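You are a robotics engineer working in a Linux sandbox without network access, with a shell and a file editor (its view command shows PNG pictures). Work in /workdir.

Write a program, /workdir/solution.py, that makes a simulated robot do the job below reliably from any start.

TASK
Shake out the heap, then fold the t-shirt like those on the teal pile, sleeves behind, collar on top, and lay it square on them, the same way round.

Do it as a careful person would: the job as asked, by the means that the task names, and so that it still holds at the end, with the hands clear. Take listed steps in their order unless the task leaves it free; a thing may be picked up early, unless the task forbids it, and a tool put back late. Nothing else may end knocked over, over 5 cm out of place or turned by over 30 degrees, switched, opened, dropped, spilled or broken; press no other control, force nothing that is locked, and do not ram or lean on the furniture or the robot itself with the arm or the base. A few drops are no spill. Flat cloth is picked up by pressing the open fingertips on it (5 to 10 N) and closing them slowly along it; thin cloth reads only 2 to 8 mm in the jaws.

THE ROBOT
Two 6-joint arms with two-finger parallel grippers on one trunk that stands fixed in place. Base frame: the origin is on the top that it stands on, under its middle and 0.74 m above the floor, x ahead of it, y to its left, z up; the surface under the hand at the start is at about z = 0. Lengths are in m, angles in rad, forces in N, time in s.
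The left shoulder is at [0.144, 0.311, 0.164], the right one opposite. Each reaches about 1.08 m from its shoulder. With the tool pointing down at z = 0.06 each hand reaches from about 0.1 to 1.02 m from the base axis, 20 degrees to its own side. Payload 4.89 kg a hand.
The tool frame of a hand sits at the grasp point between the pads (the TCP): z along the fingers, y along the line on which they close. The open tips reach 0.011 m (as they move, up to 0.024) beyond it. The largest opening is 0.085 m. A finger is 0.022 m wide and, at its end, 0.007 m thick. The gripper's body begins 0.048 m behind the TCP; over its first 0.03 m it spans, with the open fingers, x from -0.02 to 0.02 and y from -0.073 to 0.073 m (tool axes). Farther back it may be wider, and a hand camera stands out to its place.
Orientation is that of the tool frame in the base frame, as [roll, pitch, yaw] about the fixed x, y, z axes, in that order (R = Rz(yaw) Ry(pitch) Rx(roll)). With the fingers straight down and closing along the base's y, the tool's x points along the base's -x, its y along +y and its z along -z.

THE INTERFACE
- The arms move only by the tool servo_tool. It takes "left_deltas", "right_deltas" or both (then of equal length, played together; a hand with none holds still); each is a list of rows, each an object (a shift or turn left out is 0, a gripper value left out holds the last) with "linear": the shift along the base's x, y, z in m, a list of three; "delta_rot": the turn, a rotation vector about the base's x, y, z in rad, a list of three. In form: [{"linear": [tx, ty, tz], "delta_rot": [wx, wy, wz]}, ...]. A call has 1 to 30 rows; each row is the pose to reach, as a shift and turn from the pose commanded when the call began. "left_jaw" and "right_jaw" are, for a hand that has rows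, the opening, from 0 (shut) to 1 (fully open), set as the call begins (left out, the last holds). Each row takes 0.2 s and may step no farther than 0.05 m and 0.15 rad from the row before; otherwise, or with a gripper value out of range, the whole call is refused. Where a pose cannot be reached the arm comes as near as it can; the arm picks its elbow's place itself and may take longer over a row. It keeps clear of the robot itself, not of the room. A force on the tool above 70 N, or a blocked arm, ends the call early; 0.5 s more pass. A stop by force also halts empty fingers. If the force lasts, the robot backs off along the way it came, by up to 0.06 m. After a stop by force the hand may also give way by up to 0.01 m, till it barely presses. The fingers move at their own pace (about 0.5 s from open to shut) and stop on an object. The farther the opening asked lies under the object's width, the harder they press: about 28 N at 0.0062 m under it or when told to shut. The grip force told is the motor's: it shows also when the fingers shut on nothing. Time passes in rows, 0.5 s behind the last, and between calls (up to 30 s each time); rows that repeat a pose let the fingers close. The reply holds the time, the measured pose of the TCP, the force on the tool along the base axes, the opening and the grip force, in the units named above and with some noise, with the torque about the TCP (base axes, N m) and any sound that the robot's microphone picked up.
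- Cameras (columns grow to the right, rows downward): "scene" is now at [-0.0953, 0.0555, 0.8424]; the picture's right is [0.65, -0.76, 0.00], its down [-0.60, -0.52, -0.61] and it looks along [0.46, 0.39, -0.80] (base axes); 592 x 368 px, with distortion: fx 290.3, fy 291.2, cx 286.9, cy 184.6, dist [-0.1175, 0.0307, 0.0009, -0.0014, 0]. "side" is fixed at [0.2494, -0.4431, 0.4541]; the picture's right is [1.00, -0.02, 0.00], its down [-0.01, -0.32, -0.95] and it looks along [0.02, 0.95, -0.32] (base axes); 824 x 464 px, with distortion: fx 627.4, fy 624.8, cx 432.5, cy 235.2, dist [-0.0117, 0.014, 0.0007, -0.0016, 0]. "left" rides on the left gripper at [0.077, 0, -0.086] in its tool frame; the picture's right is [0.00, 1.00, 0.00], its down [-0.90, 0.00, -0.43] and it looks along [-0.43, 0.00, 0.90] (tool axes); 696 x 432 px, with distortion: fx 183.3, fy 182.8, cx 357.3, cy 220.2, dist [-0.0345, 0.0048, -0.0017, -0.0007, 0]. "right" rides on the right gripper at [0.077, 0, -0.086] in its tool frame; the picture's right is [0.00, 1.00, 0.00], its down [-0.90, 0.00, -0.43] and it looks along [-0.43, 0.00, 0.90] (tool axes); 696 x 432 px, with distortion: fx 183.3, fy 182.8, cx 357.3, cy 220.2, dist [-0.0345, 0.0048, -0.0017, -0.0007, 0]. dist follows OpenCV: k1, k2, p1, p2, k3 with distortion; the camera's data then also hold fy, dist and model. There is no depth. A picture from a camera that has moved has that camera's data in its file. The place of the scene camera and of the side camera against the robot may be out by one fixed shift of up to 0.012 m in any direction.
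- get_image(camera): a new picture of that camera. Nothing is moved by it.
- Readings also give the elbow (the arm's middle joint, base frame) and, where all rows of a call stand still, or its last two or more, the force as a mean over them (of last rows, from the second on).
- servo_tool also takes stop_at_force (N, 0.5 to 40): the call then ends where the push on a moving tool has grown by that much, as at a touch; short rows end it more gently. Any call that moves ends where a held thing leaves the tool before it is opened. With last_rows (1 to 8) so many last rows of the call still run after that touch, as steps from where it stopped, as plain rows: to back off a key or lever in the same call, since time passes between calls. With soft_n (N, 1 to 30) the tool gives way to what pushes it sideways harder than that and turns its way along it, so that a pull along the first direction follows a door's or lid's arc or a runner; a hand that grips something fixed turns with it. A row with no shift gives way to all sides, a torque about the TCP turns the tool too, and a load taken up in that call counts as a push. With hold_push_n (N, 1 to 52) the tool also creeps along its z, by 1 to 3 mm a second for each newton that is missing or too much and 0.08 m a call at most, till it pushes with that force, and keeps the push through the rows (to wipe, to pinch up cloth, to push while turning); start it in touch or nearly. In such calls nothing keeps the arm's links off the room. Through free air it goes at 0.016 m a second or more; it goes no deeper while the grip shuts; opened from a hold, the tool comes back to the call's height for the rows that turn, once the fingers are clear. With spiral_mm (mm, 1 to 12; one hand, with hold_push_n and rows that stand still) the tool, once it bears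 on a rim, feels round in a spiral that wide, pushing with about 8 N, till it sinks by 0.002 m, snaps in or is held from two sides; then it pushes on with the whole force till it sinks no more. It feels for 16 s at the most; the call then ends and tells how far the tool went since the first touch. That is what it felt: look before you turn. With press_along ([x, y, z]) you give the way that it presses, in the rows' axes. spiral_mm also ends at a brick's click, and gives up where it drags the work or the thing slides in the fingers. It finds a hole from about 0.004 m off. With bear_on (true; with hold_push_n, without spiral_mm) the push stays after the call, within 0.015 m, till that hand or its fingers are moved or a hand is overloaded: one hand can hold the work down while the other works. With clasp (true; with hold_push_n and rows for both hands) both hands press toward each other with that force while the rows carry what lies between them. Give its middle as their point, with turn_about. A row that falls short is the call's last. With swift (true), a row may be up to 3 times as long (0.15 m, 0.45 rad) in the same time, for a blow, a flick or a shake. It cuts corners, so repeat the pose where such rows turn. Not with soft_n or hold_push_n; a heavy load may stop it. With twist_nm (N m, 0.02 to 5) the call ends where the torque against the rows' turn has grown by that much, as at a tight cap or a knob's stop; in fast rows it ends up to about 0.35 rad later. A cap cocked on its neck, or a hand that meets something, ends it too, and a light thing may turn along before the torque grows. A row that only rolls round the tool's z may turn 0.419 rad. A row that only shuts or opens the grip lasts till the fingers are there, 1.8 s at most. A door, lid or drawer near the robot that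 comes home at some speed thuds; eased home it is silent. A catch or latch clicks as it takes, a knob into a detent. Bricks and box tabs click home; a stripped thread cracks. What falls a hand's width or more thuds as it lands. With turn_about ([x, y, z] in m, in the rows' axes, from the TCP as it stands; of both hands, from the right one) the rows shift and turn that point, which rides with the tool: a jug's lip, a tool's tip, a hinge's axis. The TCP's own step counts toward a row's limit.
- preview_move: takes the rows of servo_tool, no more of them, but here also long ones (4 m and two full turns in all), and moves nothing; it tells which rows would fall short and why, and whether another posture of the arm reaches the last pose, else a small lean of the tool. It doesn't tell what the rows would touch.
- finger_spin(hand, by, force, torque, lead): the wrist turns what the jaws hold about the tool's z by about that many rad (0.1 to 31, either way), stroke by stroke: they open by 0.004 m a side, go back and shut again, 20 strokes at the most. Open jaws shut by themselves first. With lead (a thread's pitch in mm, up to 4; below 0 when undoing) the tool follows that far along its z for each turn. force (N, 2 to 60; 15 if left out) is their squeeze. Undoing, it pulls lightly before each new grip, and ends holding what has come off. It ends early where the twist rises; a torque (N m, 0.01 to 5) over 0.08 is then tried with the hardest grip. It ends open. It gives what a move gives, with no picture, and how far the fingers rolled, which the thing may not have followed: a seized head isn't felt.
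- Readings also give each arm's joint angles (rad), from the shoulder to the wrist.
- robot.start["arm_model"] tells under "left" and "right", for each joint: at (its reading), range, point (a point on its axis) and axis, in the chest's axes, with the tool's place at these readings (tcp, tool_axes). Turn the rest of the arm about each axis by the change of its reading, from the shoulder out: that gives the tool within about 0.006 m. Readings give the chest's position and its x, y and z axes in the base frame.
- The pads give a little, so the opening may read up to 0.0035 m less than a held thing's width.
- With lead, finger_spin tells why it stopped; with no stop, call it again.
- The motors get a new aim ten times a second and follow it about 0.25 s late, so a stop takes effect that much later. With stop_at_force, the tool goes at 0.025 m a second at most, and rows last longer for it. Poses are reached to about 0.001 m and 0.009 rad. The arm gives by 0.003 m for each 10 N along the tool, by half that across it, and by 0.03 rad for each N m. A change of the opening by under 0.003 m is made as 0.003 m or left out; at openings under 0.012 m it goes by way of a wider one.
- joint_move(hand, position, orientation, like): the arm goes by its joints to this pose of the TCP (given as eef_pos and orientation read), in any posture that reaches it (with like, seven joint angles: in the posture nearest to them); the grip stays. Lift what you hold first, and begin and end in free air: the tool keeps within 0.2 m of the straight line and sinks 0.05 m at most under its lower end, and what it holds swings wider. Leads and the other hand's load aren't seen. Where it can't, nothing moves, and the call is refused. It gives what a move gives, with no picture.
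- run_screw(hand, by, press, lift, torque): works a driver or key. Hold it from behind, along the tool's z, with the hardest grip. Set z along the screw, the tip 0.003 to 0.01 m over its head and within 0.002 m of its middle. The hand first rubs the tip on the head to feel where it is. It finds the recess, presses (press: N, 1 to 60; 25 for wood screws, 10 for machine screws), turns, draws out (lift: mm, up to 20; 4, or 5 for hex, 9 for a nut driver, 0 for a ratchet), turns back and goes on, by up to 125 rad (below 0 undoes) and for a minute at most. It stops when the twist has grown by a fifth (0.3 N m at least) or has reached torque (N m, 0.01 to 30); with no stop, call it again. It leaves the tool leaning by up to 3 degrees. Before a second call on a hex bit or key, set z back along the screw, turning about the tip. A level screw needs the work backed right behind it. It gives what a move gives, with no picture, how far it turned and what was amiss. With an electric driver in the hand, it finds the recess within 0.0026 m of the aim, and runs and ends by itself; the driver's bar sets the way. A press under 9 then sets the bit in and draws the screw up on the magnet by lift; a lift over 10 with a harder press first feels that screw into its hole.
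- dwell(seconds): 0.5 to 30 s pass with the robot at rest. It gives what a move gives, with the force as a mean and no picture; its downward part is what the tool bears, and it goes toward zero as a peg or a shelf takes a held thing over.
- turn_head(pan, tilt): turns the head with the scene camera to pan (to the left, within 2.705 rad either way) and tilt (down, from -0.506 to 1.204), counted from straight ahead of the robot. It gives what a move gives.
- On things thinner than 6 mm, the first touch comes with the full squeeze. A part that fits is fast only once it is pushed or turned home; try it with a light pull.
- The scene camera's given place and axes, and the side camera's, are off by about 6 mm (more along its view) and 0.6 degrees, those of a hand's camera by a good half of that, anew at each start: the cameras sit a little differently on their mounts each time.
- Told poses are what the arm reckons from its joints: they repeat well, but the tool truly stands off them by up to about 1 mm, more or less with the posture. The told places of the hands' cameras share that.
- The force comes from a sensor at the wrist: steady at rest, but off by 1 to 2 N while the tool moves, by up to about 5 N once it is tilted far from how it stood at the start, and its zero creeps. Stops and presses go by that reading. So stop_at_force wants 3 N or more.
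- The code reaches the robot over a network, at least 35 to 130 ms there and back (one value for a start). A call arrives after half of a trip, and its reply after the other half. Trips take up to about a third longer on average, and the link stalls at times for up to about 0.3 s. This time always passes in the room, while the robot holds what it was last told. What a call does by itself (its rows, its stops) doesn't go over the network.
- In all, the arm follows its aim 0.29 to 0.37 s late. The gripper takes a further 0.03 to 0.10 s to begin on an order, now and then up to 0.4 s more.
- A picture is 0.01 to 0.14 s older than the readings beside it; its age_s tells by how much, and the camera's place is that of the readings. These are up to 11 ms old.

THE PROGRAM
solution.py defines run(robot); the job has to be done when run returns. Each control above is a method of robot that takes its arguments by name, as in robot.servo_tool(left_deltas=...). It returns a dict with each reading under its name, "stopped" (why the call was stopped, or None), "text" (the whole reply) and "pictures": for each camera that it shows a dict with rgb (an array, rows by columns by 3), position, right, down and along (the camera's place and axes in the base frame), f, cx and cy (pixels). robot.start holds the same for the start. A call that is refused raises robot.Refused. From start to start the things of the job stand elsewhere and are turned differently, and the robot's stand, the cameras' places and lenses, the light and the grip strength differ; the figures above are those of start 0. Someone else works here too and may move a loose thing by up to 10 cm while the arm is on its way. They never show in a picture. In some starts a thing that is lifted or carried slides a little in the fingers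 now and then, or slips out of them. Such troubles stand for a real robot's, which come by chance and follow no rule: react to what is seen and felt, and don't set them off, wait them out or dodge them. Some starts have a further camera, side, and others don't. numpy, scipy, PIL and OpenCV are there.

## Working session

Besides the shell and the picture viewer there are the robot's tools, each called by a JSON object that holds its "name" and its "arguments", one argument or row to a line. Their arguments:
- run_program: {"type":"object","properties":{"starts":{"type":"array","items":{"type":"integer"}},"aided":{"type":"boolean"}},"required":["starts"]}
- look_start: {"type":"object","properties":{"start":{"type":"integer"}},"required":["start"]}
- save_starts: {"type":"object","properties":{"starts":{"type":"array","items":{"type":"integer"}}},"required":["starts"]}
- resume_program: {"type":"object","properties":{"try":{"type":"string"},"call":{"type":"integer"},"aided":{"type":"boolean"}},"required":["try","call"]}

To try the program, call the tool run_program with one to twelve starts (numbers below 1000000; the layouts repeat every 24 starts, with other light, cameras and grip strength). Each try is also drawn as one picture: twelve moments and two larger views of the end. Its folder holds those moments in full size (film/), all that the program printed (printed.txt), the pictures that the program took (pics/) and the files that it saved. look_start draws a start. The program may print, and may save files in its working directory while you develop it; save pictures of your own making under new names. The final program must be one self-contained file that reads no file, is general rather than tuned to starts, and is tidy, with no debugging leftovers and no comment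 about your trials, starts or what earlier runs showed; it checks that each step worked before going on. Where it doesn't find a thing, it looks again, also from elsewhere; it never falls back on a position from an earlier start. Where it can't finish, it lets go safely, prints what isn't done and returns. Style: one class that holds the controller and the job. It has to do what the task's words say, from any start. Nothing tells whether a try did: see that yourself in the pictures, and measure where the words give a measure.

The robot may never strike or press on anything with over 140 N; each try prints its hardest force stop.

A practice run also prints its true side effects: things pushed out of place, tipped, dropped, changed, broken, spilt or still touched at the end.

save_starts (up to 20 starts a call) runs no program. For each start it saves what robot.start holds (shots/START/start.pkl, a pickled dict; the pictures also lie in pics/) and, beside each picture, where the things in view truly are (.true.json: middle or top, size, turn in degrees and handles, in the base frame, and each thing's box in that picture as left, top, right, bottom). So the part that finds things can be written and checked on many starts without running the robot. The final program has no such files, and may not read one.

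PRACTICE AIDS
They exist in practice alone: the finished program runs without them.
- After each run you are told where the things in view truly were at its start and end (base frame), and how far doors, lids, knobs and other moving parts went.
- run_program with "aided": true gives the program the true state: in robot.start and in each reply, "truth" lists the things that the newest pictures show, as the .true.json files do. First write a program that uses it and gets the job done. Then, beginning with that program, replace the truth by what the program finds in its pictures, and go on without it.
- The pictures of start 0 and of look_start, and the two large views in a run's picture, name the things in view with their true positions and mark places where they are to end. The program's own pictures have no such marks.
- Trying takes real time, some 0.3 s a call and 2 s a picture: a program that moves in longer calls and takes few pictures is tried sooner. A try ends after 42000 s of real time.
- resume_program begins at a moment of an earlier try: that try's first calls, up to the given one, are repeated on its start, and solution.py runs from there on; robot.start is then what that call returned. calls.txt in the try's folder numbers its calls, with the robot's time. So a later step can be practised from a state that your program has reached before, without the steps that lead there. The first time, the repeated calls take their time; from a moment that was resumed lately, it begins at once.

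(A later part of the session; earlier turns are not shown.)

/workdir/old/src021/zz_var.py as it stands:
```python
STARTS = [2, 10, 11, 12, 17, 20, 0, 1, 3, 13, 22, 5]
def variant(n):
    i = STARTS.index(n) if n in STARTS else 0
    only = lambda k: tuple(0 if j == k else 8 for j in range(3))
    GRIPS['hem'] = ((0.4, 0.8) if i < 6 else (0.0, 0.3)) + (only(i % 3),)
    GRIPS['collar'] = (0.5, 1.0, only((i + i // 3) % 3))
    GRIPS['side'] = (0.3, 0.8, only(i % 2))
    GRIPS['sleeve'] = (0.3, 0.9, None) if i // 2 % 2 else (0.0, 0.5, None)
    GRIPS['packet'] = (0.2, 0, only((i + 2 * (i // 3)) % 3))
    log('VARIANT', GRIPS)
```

```bash
cd /workdir; cat src/c_move.py src/d_plan.py
```

```text
    # ---------------------------------------------------------------- moving

    def call(self, name, **arguments):
        reply = getattr(self.robot, name)(**arguments)
        if "left_eef_pos" in reply:
            self.state = reply
        return reply

    def fill(self, paths, step, turn):
        """Rows from where the hands are through their waypoints, in step with each other."""
        paths = {hand: np.vstack([self.pose(hand), path]) for hand, path in paths.items()}
        moves = np.diff(list(paths.values()), axis=1)
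        counts = np.maximum(np.linalg.norm(moves[..., :3], axis=-1) / step, np.linalg.norm(moves[..., 3:], axis=-1) / turn)
        counts = np.maximum(np.ceil(counts.max(0)), 1).astype(int)
        return {hand: np.vstack([np.linspace(a, b, n + 1)[1:] for a, b, n in zip(path, path[1:], counts)])
                for hand, path in paths.items()}

    def play(self, paths, jaws=None, step=0.046, turn=0.14, **options):
        """Moves the hands through their waypoints together and checks that they arrived."""
        rows = self.fill(paths, step, turn)
        count = max(map(len, rows.values()))
        for part in np.array_split(np.arange(count), -(-count // 30)):
            arguments = {hand + "_jaw": jaw for hand, jaw in (jaws or {}).items()}
            for hand in rows:
                (tcp, rot), (tcps, rots) = self.frame(self.pose(hand)), self.frame(rows[hand][part])
                turns = Rotation.from_matrix(rots @ rot.T).as_rotvec()
                arguments[hand + "_deltas"] = [{"linear": shift.tolist(), "delta_rot": w.tolist()}
                                               for shift, w in zip(tcps - tcp, turns)]
            stopped = self.call("servo_tool", **arguments, **options)["stopped"]
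            if stopped:
                raise RuntimeError("a move was stopped: " + stopped)
            for hand in rows:
                error = self.pose(hand) - rows[hand][part[-1]]
                if np.linalg.norm(error[:3]) > 0.015 or np.linalg.norm(error[3:]) > 0.1:
                    raise RuntimeError(f"the {hand} hand fell short of its goal")

    @staticmethod
    def duration(a, b):
        return np.maximum(np.linalg.norm((b - a)[..., :3], axis=-1) / 0.45, np.linalg.norm((b - a)[..., 3:], axis=-1) / 1.5)

    def way_round(self, goals, seed):
        """Waypoints that take both hands to their goals with room to spare on the way."""
        random = np.random.default_rng(seed)
        best = {hand: np.linspace(self.pose(hand), goals[hand], 4) for hand in HANDS}
        spread = np.linspace(0, 1.3, 90)[:, None, None] * [0.1, 0.15, 0.1, 0.2, 0.2, 0.2]
        share = np.arange(1, 21) / 21
        spare = np.minimum(0.12 * np.minimum(share, 1 - share) - 0.008, 0.012)
        for _ in range(8):
            vias, spheres, strains, times, least = {}, {}, {}, {}, []
            for hand in HANDS:
                via = vias[hand] = best[hand] + np.zeros((90, 1, 1))
                via[:, 1:3] += spread * (0.8 * random.normal(size=(90, 1, 6)) + 0.6 * random.normal(size=(90, 2, 6)))
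                via[1:, 1:3, 2] = np.maximum(via[1:, 1:3, 2], 0.11)
                way = np.concatenate([np.linspace(via[:, k], via[:, k + 1], 8, axis=1)[:, 1:] for k in range(3)], 1)
                slack, spheres[hand] = self.slack(hand, way[:, :-1])
                strains[hand] = self.strain(slack + 0.003).sum(1)
                times[hand] = 2 * self.duration(via[:, :-1], via[:, 1:]).sum(1)
                least.append(slack[0].min() + 0.003)
            left, right = (np.r_[0, np.argsort(strains[hand] + times[hand])[:20]] for hand in HANDS)
            apart = self.apart(spheres["left"][left, None], spheres["right"][None, right]) - spare
            if min(*least, apart[0, 0].min()) > 0:
                break
            cost = (strains["left"] + times["left"])[left, None] + (strains["right"] + times["right"])[right] + self.strain(apart).sum(-1)
            i, j = np.unravel_index(cost.argmin(), cost.shape)
            best = {"left": vias["left"][left[i]], "right": vias["right"][right[j]]}
        return {hand: via[1:] for hand, via in best.items()}

    def travel(self, goals, jaws=None):
        """Takes the empty hands to their goals; if they are held up, they try another way."""
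        before = {hand: self.pose(hand) for hand in HANDS}
        for attempt in range(3):
            try:
                return self.play(self.way_round({**before, **goals}, attempt), jaws, step=0.09, turn=0.28, swift=True)
            except RuntimeError:
                if attempt == 2:
                    raise

    def ring(self, radii, count):
        """The origin and points on circles round it."""
        return np.vstack([[0, 0]] + [r * self.unit(np.arange(count) * 2 * np.pi / count) for r in radii])

    def lens(self, hand):
        """A hand's camera in the axes of its tool."""
        picture, start = self.robot.start["pictures"][hand], self.robot.start
        rot = Rotation.from_euler("xyz", start[hand + "_orientation"]).as_matrix()
        axes = {key: np.asarray(picture[key]) @ rot for key in ("right", "down", "along")}
        return dict(picture, position=(np.asarray(picture["position"]) - start[hand + "_eef_pos"]) @ rot, **axes)

    def look(self, centre, points, height, central=0.3):
        """Brings a hand camera over a place, with the points in plain sight; gives the hand."""
        points = np.c_[points, np.zeros(len(points))]
        best = (np.inf, None, None)
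        for hand in HANDS:
            lens, other = self.lens(hand), OTHER[hand]
            views = np.array([[*(centre + shift), z, yaw, *lean] for shift in self.ring((0.06, 0.13), 6)
                              for z in (height, height + 0.08) for yaw in np.arange(-4, 4.1, 0.5)
                              for lean in self.ring((0.35,), 6)])
            eyes = views[:, :3].copy()
            rots = self.frame(views)[1]
            views[:, :3] += rots @ ([0, 0, TIP] - lens["position"])
            slack, spheres = self.slack(hand, views)
            inside = self.project(lens, (points - self.frame(views)[0][:, None]) @ rots)[2]
            cost = (self.strain(slack) + 30 * (~inside).mean(1) + 0.25 * self.duration(self.pose(hand), views)
                    + central * (((eyes[:, :2] - centre) / 0.06) ** 2).sum(1) + 3 * (eyes[:, 2] - height))
            keep = np.argsort(cost)[:700]
            cost[keep] += 30 * self.hidden(eyes[keep], points, *self.screens(hand, views[keep], True)).mean(1)
            keep = keep[np.argsort(cost[keep])[:15]]
            now = self.pose(other)
            rests = np.array([now] + [[x, SIDE[other] * y, z, yaw, 0, 0] for x in (0.05, 0.2, 0.35, 0.5)
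                                      for y in (0.0, 0.2, 0.35, 0.5, 0.65, 0.8) for z in (0.17, 0.4)
                                      for yaw in (now[3], np.clip(now[3], -1.5, 1.5))])
            rest_slack, rest_spheres = self.slack(other, rests)
            screens, radii = self.screens(other, rests, False)
            total = (cost[keep, None] + self.strain(rest_slack) + 0.25 * self.duration(now, rests)
                     + self.strain(self.apart(spheres[keep, None], rest_spheres[None]) - 0.02)
                     + 30 * self.hidden(eyes[keep, None], points, screens[None], radii).mean(-1))
            i, j = np.unravel_index(total.argmin(), total.shape)
            if total[i, j] < best[0]:
                best = (total[i, j], hand, {hand: views[keep[i]], other: rests[j]})
        self.travel(best[2], {best[1]: 1.0})
        return best[1]

    def holding(self, hand):
        return 0.001 < self.state[hand + "_grip_width"] < 0.018

    def pinch(self, poses, inward):
        """Presses the open fingertips on the cloth and shuts them by steps; a miss is tried farther in."""
        for _ in range(3):
            down = {hand: [pose + [0, 0, 0.02, 0, 0, 0], pose] for hand, pose in poses.items()}
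            self.play(self.ease(down) if len(down) == 2 else down)
            for jaw in (0.5, 0.33, 0.17):
                self.call("servo_tool", hold_push_n=7.0, press_along=[0, 0, -1],
                          **{hand + "_deltas": [{}] for hand in poses}, **{hand + "_jaw": jaw for hand in poses})
            rows = [{}] * 3 + [{"linear": [0, 0, 0.012]}] if V["lift"] else [{}]
            self.call("servo_tool", **{hand + "_deltas": rows for hand in poses}, **{hand + "_jaw": 0.0 for hand in poses})
            poses = {hand: pose + np.r_[0.006 * inward[hand], 0, 0, 0, 0]
                     for hand, pose in poses.items() if not self.holding(hand)}
            if not poses:
                return
            self.play({hand: [pose + [0, 0, 0.04, 0, 0, 0]] * 3 for hand, pose in poses.items()}, dict.fromkeys(poses, 0.7))
        raise RuntimeError("the fingers did not catch the cloth")

    def carry(self, first, last):
        """Plays a stretch of the planned paths with cloth in the hands."""
        self.play(self.ease({hand: path[first:last] for hand, path in self.paths.items()}))
        if not all(self.holding(hand) for hand in HANDS):
            raise RuntimeError("the cloth slipped out of the fingers")

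    def release(self):
        """Opens the fingers and leaves by the last two waypoints."""
        paths, self.paths = self.paths, None
        self.play({hand: path[[-3, -3, -2, -1]] for hand, path in paths.items()}, dict.fromkeys(HANDS, 0.3))

    def let_go(self):
        """Takes what the hands still hold to the nearer end of their paths, opens them and lifts them."""
        paths, self.paths = self.paths, None
        with suppress(RuntimeError, self.robot.Refused):
            if paths and any(self.holding(hand) for hand in HANDS):
                here = sum(np.linalg.norm((path - self.pose(hand))[1:-2, :3], axis=1) for hand, path in paths.items()).argmin() + 1
                rest = np.s_[here:0:-1] if 2 * here < len(paths["left"]) - 1 else np.s_[here:-2]
                self.play(self.ease({hand: path[rest] + [0, 0, 0.015, 0, 0, 0] for hand, path in paths.items()}))
        with suppress(RuntimeError, self.robot.Refused):
            self.play({hand: [self.pose(hand)] * 3 + [self.pose(hand) + HOVER] for hand in HANDS}, dict.fromkeys(HANDS, 0.5))

    # ---------------------------------------------------------------- planning two-handed strokes

    def stroke(self, hand, tips, grips, turn=0.0, toward=0.0, tilt=0.0, roll=0.06):
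        """The ways in which a hand can pinch at the first of the tips and let go at the last.

        A grip is (heading from the pinch to the cloth's edge, cost): the fingers close along it, the
        outer one lower by roll. On the way the hand turns by turn, and should lean by tilt toward
        a heading that turns with it. A way begins above the pinch and ends drawn back and lifted."""
        turn, tilt = (np.broadcast_to(x, len(tips)) for x in (turn, tilt))
        azimuth = self.angle(tips[0, :2] - SHOULDER[:2] * [1, SIDE[hand]]) + 0.3 * SIDE[hand]
        ways, costs, axes = [], [], []
        for outward, cost in grips:
            for yaw in outward + np.pi * np.arange(-4.5, 5):
                if abs(yaw + turn[[0, -1]] - azimuth).max() < 3.5:
                    lean = tilt[:, None] * self.unit(toward + turn) + roll * self.unit(outward + turn)
                    ways.append(np.c_[tips, yaw + turn, lean])
                    costs.append(cost + 0.03 * abs(yaw - azimuth))
                    axes.append(self.axes(outward))
        ways, axes = np.array(ways), np.array(axes)
        leans = self.ring((0.2, 0.42, 0.68, 0.95), 8)
        poses = np.repeat(ways[:, :, None], len(leans), 2)
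        poses[..., 4:] += leans
        at_pinch = np.array([(roll + more, pitch) for pitch in np.linspace(-0.625, 0.625, 11) for more in (-0.08, 0, 0.1)])
        poses[:, 0, :, 4:] = at_pinch @ axes
        poses[:, 0, :, 2] += 0.011 * abs(at_pinch[:, 1]) + 0.03 * np.maximum(abs(at_pinch[:, 0]) - 0.06, 0)
        offsets = poses[..., 4:] - ways[:, :, None, 4:]
        cost = np.r_[2.0, [0.3] * (len(tips) - 2), 2.5][:, None] * (offsets ** 2).sum(-1)
        cost[:, 0] += np.array(costs)[:, None] + 40 * (at_pinch[:, 0] - roll) ** 2
        back = poses[:, -1:].copy()
        back[..., :3] -= 0.04 * self.frame(back)[1][..., 2]
        ends = [0, *range(len(tips)), -1, -1]
        return self.choices(hand, np.concatenate([poses[:, :1] + HOVER, poses, back, back + HOVER], 1), offsets[:, ends],
                            np.pad(cost, ((0, 0), (1, 2), (0, 0))), np.r_[20, [1.5] * (len(tips) - 1), 40, 3])

    def choices(self, hand, poses, offsets, cost, stiffness):
        """Poses by way, waypoint and lean, with what each costs and what each change of lean costs."""
        slack, spheres = self.slack(hand, poses)
        change = ((offsets[:, 1:, :, None] - offsets[:, :-1, None]) ** 2).sum(-1) * np.reshape(stiffness, (-1, 1, 1))
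        return {"poses": poses, "spheres": spheres.astype("f4"), "cost": cost + self.strain(slack), "change": change}

    def ease(self, paths):
        """Fills paths in by short steps, leaning the hands a little more where that keeps them clear."""
        leans, strokes = self.ring((0.05, 0.11, 0.19, 0.3), 8), {}
        for hand, rows in self.fill(paths, 0.045, 0.1).items():
            offsets = np.zeros((1, len(rows), 1, 1)) + leans
            cost = np.r_[100, [2] * (len(rows) - 2), 100][:, None] * (offsets ** 2).sum(-1)
            strokes[hand] = self.choices(hand, rows[:, None] + np.pad(offsets, [(0, 0)] * 3 + [(4, 0)]), offsets, cost, 60)
        return self.solve(strokes)[1]

    @staticmethod
    def cheapest(stroke):
        """What each way of a stroke costs at least, leaving the other arm out of account."""
        total = stroke["cost"][:, 0]
        for k in range(1, stroke["cost"].shape[1]):
            total = (total[:, None] + stroke["change"][:, k - 1]).min(-1) + stroke["cost"][:, k]
        return total.min(-1)

    def solve(self, strokes):
        """The best pair of paths for the strokes of both hands, and its cost."""
        left, right = strokes["left"], strokes["right"]
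        bounds, best = self.cheapest(left)[:, None] + self.cheapest(right), (np.inf, None)
        for i, j in zip(*np.unravel_index(np.argsort(bounds, None)[:5], bounds.shape)):
            if bounds[i, j] > best[0] - 0.2 or (best[1] and bounds[i, j] > 40):
                break
            cost = (left["cost"][i, :, :, None] + right["cost"][j, :, None]
                    + self.strain(self.apart(left["spheres"][i, :, :, None], right["spheres"][j, :, None])))
            for k in range(1, len(cost)):
                moved = (cost[k - 1] + left["change"][i, k - 1, :, :, None]).min(1)
                cost[k] += (moved[:, None] + right["change"][j, k - 1]).min(2)
            if cost[-1].min() < best[0]:
                run = [np.unravel_index(cost[-1].argmin(), cost[-1].shape)]
                for k in range(len(cost) - 2, -1, -1):
                    total = cost[k] + left["change"][i, k, run[0][0], :, None] + right["change"][j, k, run[0][1]]
                    run.insert(0, np.unravel_index(total.argmin(), total.shape))
                points, run = np.arange(len(cost)), np.array(run)
                best = (cost[-1].min(), {"left": left["poses"][i, points, run[:, 0]], "right": right["poses"][j, points, run[:, 1]]})
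        return best

    def either_way(self, points, plan):
        """The better plan of the two ways in which the hands can share two points."""
        line = (points[0] - points[1]) / np.linalg.norm(points[0] - points[1])
        shares = [share for share, sign in (((0, 1), 1), ((1, 0), -1)) if sign * line[1] > -0.55]
        return min((plan(dict(zip(HANDS, share))) for share in shares), key=lambda found: found[0])

    def route(self, points, body, lift, end, heading, half, lay):
        """Lifts two points toward the body of the cloth, carries them and lays them at an end.

        Gives for each point its tips and its side of the heading, and the turn, and the cost
        of the hanging cloth coming near the robot."""
        line = points[0] - points[1]
        side = np.sign(line @ self.unit(heading[0] + np.pi / 2))
        turn = self.wrap(heading[1] - self.angle(side * line) + np.pi / 2)
        up = np.array([[*(points.mean(0) + s * body), z, 0, np.linalg.norm(line) / 2] for s, z in lift])
        down = np.array([[*(end + s * self.unit(heading[1])), z, turn, half] for s, z in lay])
        count = int(np.ceil(np.linalg.norm((down[0] - up[-1]) / [0.14, 0.14, 0.14, 0.5, 0.1])))
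        way = np.vstack([up, np.linspace(up[-1], down[0], max(count, 2) + 1)[1:-1], down])
        across = way[:, 4:] * self.unit(self.angle(line) + way[:, 3])
        tips = [np.c_[way[:, :2] + sign * across, way[:, 2]] for sign in (1, -1)]
        curtain = way[None, :, :2] + np.linspace(-1.2, 1.2, 7)[:, None, None] * across
        near = np.min([np.linalg.norm(curtain - at, axis=-1) - r for at, r in FOOTINGS], (0, 1))
        return tips, way[:, 3], 20 * np.maximum(0.03 - near, 0).sum()

    def plan_cuffs(self, cuffs, end, heading, side):
        """Takes the cuffs, spreads them and lays the shirt with its hem trailing; side is the left hand's."""
        points = np.array([point for point, _ in cuffs])

        def plan(share):
            line = points[share["left"]] - points[share["right"]]
            tips, turn, cost = self.route(points, np.zeros(2), [(0, 0.002), (0, 0.15), (0, 0.3)], end,
                                          (self.angle(side * line) - np.pi / 2, heading), CUFF_SPAN / 2, LAY_BY_CUFFS)
            found = self.solve({hand: self.stroke(hand, tips[k], [(cuffs[k][1] + a, 0.15 * abs(a)) for a in (-0.8, 0, 0.8, 1.57)], turn)
                                for hand, k in share.items()})
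            return found[0] + cost + 0.5 * turn[-1] ** 2, found[1]
        return self.either_way(points, plan)

    def plan_hem(self, points, outward, place):
        """Takes the hem's corners and lays the shirt on its other face at a place (middle, heading of its hem)."""
        centre, heading = place

        def plan(share):
            tips, turn, cost = self.route(points, -self.unit(outward), LIFT_BY_HEM, centre + 0.19 * self.unit(heading),
                                          (outward + np.pi, heading), np.linalg.norm(points[0] - points[1]) / 2 + 0.002, LAY_BY_HEM)
            if V["hem"] == "across":
                tilt = np.r_[0.45, 0.1, -0.2, np.full(len(turn) - 3 - len(LAY_BY_HEM), -0.4), np.linspace(-0.5, -0.9, len(LAY_BY_HEM))]
                found = self.solve({hand: self.stroke(hand, tips[k], [(self.angle(points[k] - points[1 - k]), 0)], turn, outward, tilt)
                                    for hand, k in share.items()})
            else:
                found = self.solve({hand: self.stroke(hand, tips[k], [(outward, 0)], turn) for hand, k in share.items()})
            return found[0] + cost + 0.5 * turn[-1] ** 2, found[1]
        return self.either_way(points, plan)

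    def plan_side(self, sleeve, corner, middle, heading, sign):
        """Folds a side and its sleeve over the back in two arcs, along a line that leaves the pile's width."""
        normal = heading + sign * np.pi / 2
        points, out = np.array([sleeve, corner]), self.unit(normal)
        beyond = np.maximum((points - middle) @ out - V["half"] + [0, V["taper"]], 0.01)
        sweep = np.linspace(0, np.pi, 7)
        grips = [[(normal + a, 1.2 * abs(a)) for a in (-0.6, 0, 0.6)], [(normal, 0), (normal - sign * 0.6, 1.2)]]

        def plan(share):
            strokes = {}
            for hand, k in share.items():
                inward = beyond[k] - (beyond[k] - BEND[k] * sweep / np.pi) * np.cos(sweep)
                tips = np.c_[points[k] - inward[:, None] * out, 0.003 + 0.75 * beyond[k] * np.sin(sweep) + 0.012 * sweep / np.pi]
                tips[0, 2] = TOUCH
                strokes[hand] = self.stroke(hand, tips, grips[k], 0.0, normal, -0.6 * sweep / np.pi)
            return self.solve(strokes)
        return self.either_way(points, plan)

    def plan_stack(self, points, heading, length):
        """Hangs the strip by its shoulders over the pile, lays its lower half there and the upper half back over it."""
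        pile = self.pile
        hem, touch = length - 1.5 * pile["size"][0] - 0.008, length - 0.045
        line = np.array([(hem, touch + 0.06), (hem - 0.005, touch), (hem - 0.035, touch - 0.04), (-0.11, 0.195),
                         (-0.07, 0.18), (-0.027, 0.15), (0.023, 0.095), (0.058, 0.02)]) + [0, pile["top"]]

        def lay(bent):
            """The tips keep behind the line in which the cloth hangs, as it leaves the fingers forward."""
            return line - np.c_[0.072 * np.sin(np.pi / 4 - np.minimum(bent, 1.2) / 2), 0 * bent]

        def plan(share):
            tips, turn, cost = self.route(points, self.unit(heading), LIFT_BY_SHOULDERS + ((0.22, line[0, 1]),), pile["centre"],
                                          (heading, pile["heading"]), np.linalg.norm(points[0] - points[1]) / 2 + 0.002,
                                          lay(0.5 + DRAPE_TILT))
            tilt = np.r_[-0.5, -0.2, 0.1, np.full(len(turn) - 3 - len(line), 0.4), DRAPE_TILT]
            total, paths = self.solve({hand: self.stroke(hand, tips[k], [(self.angle(points[k] - points[1 - k]), 0)], turn, heading, tilt, 0.15)
                                       for hand, k in share.items()})
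            ahead, laying = self.unit(pile["heading"]), np.s_[-2 - len(line):]
            bent = np.mean([path[laying, 4:][:-2] @ ahead - path[1, 4:] @ self.unit(heading) for path in paths.values()], 0)
            shift = (lay(bent) - lay(0.5 + DRAPE_TILT))[:, :1] * ahead
            for path in paths.values():
                path[laying, :2] += shift[[*range(len(line)), -1, -1]]
            return total + cost + 0.2 * turn[-1] ** 2, paths
        return self.either_way(points, plan)

    # ---------------------------------------------------------------- choosing places on the table

    @staticmethod
    def rim(corners):
        """Points along a line through corners and along its mirror image."""
        half = np.linspace(corners[:-1], corners[1:], 3, endpoint=False).reshape(-1, 2)
        return np.vstack([half, corners[-1:], half * [1, -1], np.multiply(corners[-1:], [1, -1])])

    def crowding(self, points, margin):
        """How far points (..., n, 2) are from having a free margin of table round them."""
        free = np.min([np.linalg.norm(points - at, axis=-1) - r for at, r in FOOTINGS]
                      + [self.to_box(points, self.pile), self.on_table(points)], 0)
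        return np.maximum(margin - free, 0)

    def awkward(self, pairs):
        """A rough cost for the two hands to be at pairs of points (..., n, 2, 2)."""
        reach = np.linalg.norm(pairs[..., None, :] - SHOULDER[:2] * [[1, 1], [1, -1]], axis=-1)
        cost = (np.maximum(0.33 - reach, 0) / 0.1) ** 2 + (np.maximum(reach - 0.8, 0) / 0.12) ** 2
        line = pairs[..., 0, :] - pairs[..., 1, :]
        slant = line[..., 1] / np.linalg.norm(line, axis=-1)
        straight = cost[..., 0, 0] + cost[..., 1, 1] + 6 * np.maximum(-slant, 0)
        return np.minimum(straight, cost[..., 0, 1] + cost[..., 1, 0] + 6 * np.maximum(slant, 0)).sum(-1)

    def best_place(self, rough, exact, count):
        """The best of all places (x, y, heading): sifted by a rough cost, decided by the exact one."""
        places = np.stack(np.meshgrid(np.arange(0.1, 0.8, 0.02), np.arange(-0.7, 0.7, 0.02),
                                      np.arange(-np.pi, np.pi, np.pi / 24)), -1).reshape(-1, 3)
        places = places[self.crowding(places[:, :2], 0.1) == 0]
        costs = np.concatenate([rough(part[:, None, :2], part[:, 2]) for part in np.array_split(places, 20)])
        found = []
        for _ in range(count):
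            k = costs.argmin()
            found.append((costs[k] + exact(places[k, :2], places[k, 2]), len(found), places[k].copy()))
            offset = np.c_[places[:, :2] - places[k, :2], 0.2 * self.wrap(places[:, 2] - places[k, 2])]
            costs[np.linalg.norm(offset, axis=1) < 0.055] = np.inf
        cost, _, place = min(found)
        self.costs = sorted(found)
        return place[:2], place[2]

    def folding_place(self):
        """Where to lay the shirt out so that it lies clear and every fold is within reach."""
        both = np.array([[1, 1], [1, -1]])
        body = self.rim([(0.21, 0), (0.21, 0.16), (0.03, 0.16), (-0.16, 0.16), (-0.22, 0.05), (-0.22, 0)])
        sleeves = self.rim([(-0.04, 0.22), (-0.11, 0.26), (-0.16, 0.16)])
        hem, cuff, shoulder = (np.array(point) * both for point in ((0.2, 0.15), (-0.1, 0.245), (-0.17, 0.066)))
        pairs = np.array([hem, hem * [-1.4, 1], [cuff[0], hem[0]], [cuff[1], hem[1]], shoulder])

        def rough(centres, headings):
            axes = self.axes(headings)
            return (200 * self.crowding(centres + body @ axes, 0.035).max(-1) + 100 * self.crowding(centres + sleeves @ axes, 0.035).max(-1)
                    + 0.5 * self.awkward(centres[:, None] + pairs @ axes[:, None]) + 0.7 * self.wrap(headings - self.pile["heading"]) ** 2)

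        def exact(centre, heading):
            hems, cuffs, shoulders = (centre + points @ self.axes(heading) for points in (hem, cuff, shoulder))
            parts = [self.plan_hem(hems - 0.33 * self.unit(heading), heading + np.pi, (centre, heading)),
                     self.plan_side(cuffs[0], hems[0], centre, heading, 1), self.plan_side(cuffs[1], hems[1], centre, heading, -1),
                     self.plan_stack(shoulders, heading, 0.41)]
            self.parts.append((centre, heading, [round(float(p[0]), 1) for p in parts]))
            return sum(cost for cost, _ in parts)
        self.parts = []
        return self.best_place(rough, exact, 8)

    def spreading_place(self, cuffs, place):
        """Where to lay the shirt by its cuffs so that its hem can be taken: the plan and the place."""
        both = np.array([[1, 1], [1, -1]])
        body = self.rim([(-0.17, 0), (-0.17, 0.16), (0, 0.16)])
        top = self.rim([(0.06, 0.2), (0.14, 0.22), (0.14, 0)])
        hem = np.array([-0.14, 0.14]) * both
        pairs = np.array([hem, np.array([0.15, 0.21]) * both, np.array([-0.19, 0.21]) * both])
        side = np.sign(np.cos(place[1]))

        def rough(centres, headings):
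            axes = self.axes(headings)
            return (300 * self.crowding(centres + body @ axes, 0.04).max(-1) + 40 * self.crowding(centres + top @ axes, 0.02).max(-1)
                    + 0.5 * self.awkward(centres[:, None] + pairs @ axes[:, None]) + 1.5 * self.wrap(headings - place[1]) ** 2
                    + 8 * ((centres[:, 0] - place[0]) ** 2).sum(-1))

        def plan(centre, heading):
            return self.plan_cuffs(cuffs, centre + 0.15 * self.unit(heading), heading, side)

        def exact(centre, heading):
            parts = [plan(centre, heading), self.plan_hem(centre + hem @ self.axes(heading), heading + np.pi, place)]
            self.parts.append((centre, heading, [round(float(p[0]), 1) for p in parts]))
            return sum(cost for cost, _ in parts)
        self.parts = []
        centre, heading = self.best_place(rough, exact, 6)
        return plan(centre, heading), (centre, heading)
```

```bash
cd /workdir; cat src/e_job.py src/z_dev.py src/zz_var.py
```

```text
    # ---------------------------------------------------------------- the job

    def look_round(self):
        """Pictures of the whole table from the head, with the arms out of the way."""
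        self.travel({hand: np.array([0.42, 0.45 * SIDE[hand], 0.4, 0, 0, 0]) for hand in HANDS})
        pictures = []
        for pan in np.array([0.9, 0, -0.9]) * np.copysign(1, self.state["head pan, tilt"][0]):
            self.call("turn_head", pan=float(pan), tilt=1.1)
            pictures.append(self.picture("scene"))
        self.call("turn_head", pan=0.0, tilt=1.05)
        return pictures

    def survey(self):
        """Finds the table and the pile; gives the rough place of the heap."""
        pictures = self.look_round()
        self.table = self.find_table(pictures)
        things = self.find_things(pictures + [self.picture(hand) for hand in HANDS])
        if len(things) < 2:
            raise RuntimeError("the heap and the pile were not both found")
        self.find_pile(things[0])
        return things[1]

    def find_pile(self, centre):
        """Measures the pile from above; the first time also its height, from two pictures."""
        for height in (0.36, 0.46):
            hand = self.look(centre, centre + self.ring((0.08, 0.42 * height), 16), height)
            picture = self.picture(hand)
            if self.pile:
                top = self.pile["top"]
            else:
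                shifted = self.pose(hand) + np.c_[self.ring((0.08,), 8)[1:], np.zeros((8, 4))]
                slack, spheres = self.slack(hand, shifted)
                slack = np.minimum(slack, self.apart(spheres, self.arm(OTHER[hand], self.pose(OTHER[hand]))[1]))
                self.play({hand: [shifted[slack.argmax()]] * 2})
                top = self.height_of(picture, self.picture(hand), centre)
            pile = self.measure_pile(picture, centre, top)
            if pile:
                self.pile = pile
                return
        if not self.pile:
            raise RuntimeError("the pile could not be made out")

    def see_shirt(self, centre, heading, size, height, z=0.004):
        """Looks down on the shirt, expected within a box of that size; again if a part is out of sight."""
        spots = np.array([(a, b) for a in np.linspace(-0.5, 0.5, 5) for b in np.linspace(-0.5, 0.5, 5) if abs(a * b) < 0.2])
        for attempt in range(3):
            hand = self.look(centre, centre + spots * size @ self.axes(heading), height + 0.03 * attempt, 0.15)
            shape = self.outline(self.picture(hand), centre, max(size) / 2 + 0.15, z)
            if not shape:
                things = [thing for thing in self.find_things(self.look_round()) if self.to_box(thing, self.pile) > 0]
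                centre = things[0] if things else centre
            elif shape["cut"] > 0.06 and not attempt:
                box = self.box_round(shape["points"])
                centre, heading, size = box["centre"], box["heading"], box["size"] + 0.08
            else:
                return shape
        raise RuntimeError("the shirt was not found")

    def take(self, plan, shape):
        """Pinches the cloth as a plan begins."""
        cost, paths = plan
        if cost > 80:
            raise RuntimeError("the cloth lies out of the hands' reach")
        middle = shape["points"].mean(0)
        self.travel({hand: path[0] for hand, path in paths.items()}, dict.fromkeys(HANDS, 0.7))
        self.paths = paths
        self.pinch({hand: path[1] for hand, path in paths.items()},
                   {hand: self.unit(self.angle(middle - path[1, :2])) for hand, path in paths.items()})

    def shake_out(self, shape, place):
        """Takes the heap by its cuffs, shakes it open and lays it down; gives where."""
        plan, spread = self.spreading_place(self.find_cuffs(shape), place)
        self.take(plan, shape)
        hang = -2 - len(LAY_BY_CUFFS)
        self.carry(2, hang + 1)
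        jerk = np.r_[0.04 * self.unit(spread[1]), -0.06, 0, 0, 0]
        self.play({hand: [path[hang] + k * jerk for k in (1, 1, 0, 0) * 3 + (0, 0)] for hand, path in self.paths.items()},
                  step=0.1, swift=True)
        self.carry(hang + 1, -2)
        self.release()
        return spread

    def turn_over(self, shape, outward, place):
        """Takes the shirt by its hem and lays it flat on its other face."""
        for _ in range(2):
            points = np.array([self.outermost(shape, outward + sign * np.pi / 4) for sign in (1, -1)])
            outward = self.angle(points[0] - points[1]) - np.pi / 2
        self.take(self.plan_hem(points, outward, place), shape)
        self.carry(2, -2)
        if V["hem"] == "slide":
            shifts = np.linspace(0, 0.045, 6)[:, None] * np.r_[self.unit(place[1]), 0, 0, 0, 0] - [0, 0, 0.004, 0, 0, 0]
            clear = np.all([self.slack(hand, path[-3] + shifts)[0] > -0.003 for hand, path in self.paths.items()], 0)
            for path in self.paths.values():
                path[-2] = path[-3] + shifts[max(np.cumprod(clear).sum() - 1, 0)]
                path[-1] = path[-2] + HOVER
        self.release()

    def spread_out(self, heap, place):
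        """Shakes and turns the shirt until it lies flat on its front; gives its outline and its hem's heading."""
        shape, expected = self.see_shirt(heap, 0.0, (0.32, 0.32), 0.42), 0.0
        for _ in range(5):
            heading, likeness = self.find_hem(shape, expected)
            if likeness < 0.87:
                centre, heading = self.shake_out(shape, place)
                shape, expected = self.see_shirt(centre, heading, (0.42, 0.48), 0.46), heading + np.pi
            elif shape["print"] > 0.0007 or np.ptp(shape["points"] @ self.unit(heading)) < 0.38:
                self.turn_over(shape, heading, place)
                shape, expected = self.see_shirt(*place, (0.5, 0.56), 0.5), place[1]
            else:
                return shape, heading
        raise RuntimeError("the shirt could not be laid flat")

    def fold_sides(self, shape, heading):
        """Folds both sides with their sleeves over the back; gives the strip's middle and heading."""
        middle, heading, _ = self.centre_line(shape, heading)
        for sign in (1, -1):
            if sign < 0:
                shape = self.see_shirt(middle - 0.08 * self.unit(heading + np.pi / 2), heading, (0.48, 0.4), 0.46)
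            sleeve = self.outermost(shape, heading + sign * (np.pi / 2 + 0.25), 0.017)
            corner = self.outermost(shape, heading + sign * np.pi / 4)
            self.take(self.plan_side(sleeve, corner, middle, heading, sign), shape)
            self.carry(2, -2)
            self.release()
        return middle, heading

    def stack(self, middle, heading):
        """Folds the strip in half onto the pile, collar over collar."""
        self.find_pile(self.pile["centre"])
        shape = self.see_shirt(middle, heading, (0.5, 0.26), 0.44, 0.008)
        strip = self.box_round(shape["points"], heading)
        self.take(self.plan_stack(self.find_shoulders(shape, strip), strip["heading"], strip["size"][0]), shape)
        hang = -2 - len(DRAPE_TILT)
        self.carry(2, hang + 1)
        self.call("dwell", seconds=1.0)
        self.carry(hang + 1, -2)
        self.release()

    def check(self):
        centre = self.pile["centre"]
        self.picture(self.look(centre, centre + self.ring((0.08, 0.16), 8), 0.38))

    def do_job(self):
        try:
            heap = self.survey()
            self.stack(*self.fold_sides(*self.spread_out(heap, self.folding_place())))
            self.check()
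        except (RuntimeError, self.robot.Refused) as trouble:
            self.let_go()
            print("Not done:", trouble)


def run(robot):
    ShirtFolder(robot).do_job()


import os, pickle, time, traceback, builtins, copy
np.set_printoptions(precision=3, suppress=True, linewidth=200)
_log = None
def log(*a):
    global _log
    _log = _log or open('log.txt', 'a')
    builtins.print(*a, file=_log, flush=True)
class Enough(Exception): pass
class Dev(ShirtFolder):
    step = 'start'; count = 0; extra = True; last = None
    def call(self, name, **k):
        t = time.time(); r = super().call(name, **k); L = self.state
        n = max([len(v) for kk, v in k.items() if kk.endswith('deltas')] + [0])
        log('   ', name, n, 't', L['t'], 'real %.0f' % (time.time() - t), *[x for h in HANDS for x in (h[0].upper(), self.pose(h), L[h + '_ft_force'], L[h + '_grip_width'])], r.get('stopped') or '')
        return r
    def save(self, p, name):
        f = '%02d_%s_%s.pkl' % (self.count, self.step, name); p['pile'] = self.pile; pickle.dump((p, None), open(f, 'wb')); self.count += 1; return f
    def picture(self, cam):
        p = super().picture(cam); self.last = (p, self.save(p, 'look' if cam != 'scene' else 'scene')); return p
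    def snap(self, name, cams):
        for cam in cams:
            if self.extra and cam in self.robot.start['pictures']: self.save(self.robot.get_image(camera=cam)['pictures'][cam], name + cam[:2])
    def take(self, plan, shape):
        cost, paths = plan
        p, f = self.last; p['marks'] = [(k, path[i, :2]) for path in paths.values() for k, i in ((0, 1), (1, -3))]; pickle.dump((p, None), open(f, 'wb'))
        log('PLAN', self.step, 'cost %.1f' % cost, 'apart %.3f' % self.apart(*[self.arm(h, paths[h])[1] for h in HANDS]).min() if len(paths) == 2 else '')
        for h, p in paths.items(): log('PLAN  ', h, 'slack %.3f' % self.slack(h, p)[0].min(), p[1], p[-3], 'spin %.0f leans %.2f %.2f' % (np.degrees(p[-3, 3] - p[1, 3]), np.linalg.norm(p[1, 4:]), np.linalg.norm(p[-3, 4:])))
        super().take(plan, shape); log('PINCH', self.step, [self.state[h + '_grip_width'] for h in HANDS])
    def carry(self, first, last):
        if self.step == 'stack' and last == -2:
            self.snap('hang', ('side', 'scene') + HANDS); super().carry(first, -6); self.snap('mid', ('side', 'scene')); first = -6
        super().carry(first, last)
    def release(self):
        if self.step == 'stack': self.snap('down', ('side',) + HANDS)
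        super().release()
    def folding_place(self):
        self.place = super().folding_place(); log('PLACE', self.place); return self.place
    def centre_line(self, *a):
        r = super().centre_line(*a); log('FLAT', r); return r
    def find_hem(self, shape, *a):
        r = super().find_hem(shape, *a); log('HEM', np.array(r), 'print %.4f cut %.2f area %.3f length %.3f' % (shape['print'], shape['cut'], len(shape['points']) * CELL ** 2, np.ptp(shape['points'] @ self.unit(r[0])))); return r
    def box_round(self, *a):
        r = super().box_round(*a)
        if self.step != 'survey': log('BOX', self.step, r)
        return r
def _stage(name):
    f = getattr(ShirtFolder, name)
    def g(self, *a, **k):
        if self.state['t'] > LIMIT.get(name, 1e9): raise Enough(name)
        old = self.step; self.step = name; log('STEP', name, self.state['t'], a if len(str(a)) < 300 else '')
        try: r = f(self, *a, **k)
        except RuntimeError as e: log('FAIL', name, self.state['t'], e); raise
        finally: self.step = old
        log('DONE', name, self.state['t'], r if len(str(r)) < 300 else '', self.pile if name in ('survey', 'stack') else ''); return r
    setattr(Dev, name, g)
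for _n in ('survey', 'spread_out', 'shake_out', 'turn_over', 'fold_sides', 'stack', 'check', 'let_go'): _stage(_n)
def run(robot):
    n = int(os.getcwd().split('start')[-1]); variant(n)
    try: Dev(robot).do_job()
    except Exception: log(traceback.format_exc()); print(traceback.format_exc())
STARTS = [2, 7, 11, 12, 17, 20, 0, 4, 3, 13, 16, 5]
LIMIT = {'shake_out': 70, 'turn_over': 105}
def variant(n):
    i = STARTS.index(n) if n in STARTS else 0
    V.update(hem=('plain', 'slide', 'across')[i % 3], half=(0.092, 0.086)[i % 2], depth=(0.017, 0.028)[i // 2 % 2], lift=i % 4 in (0, 3), taper=(0.0, 0.006)[i % 2])
    log('VARIANT', V)
```

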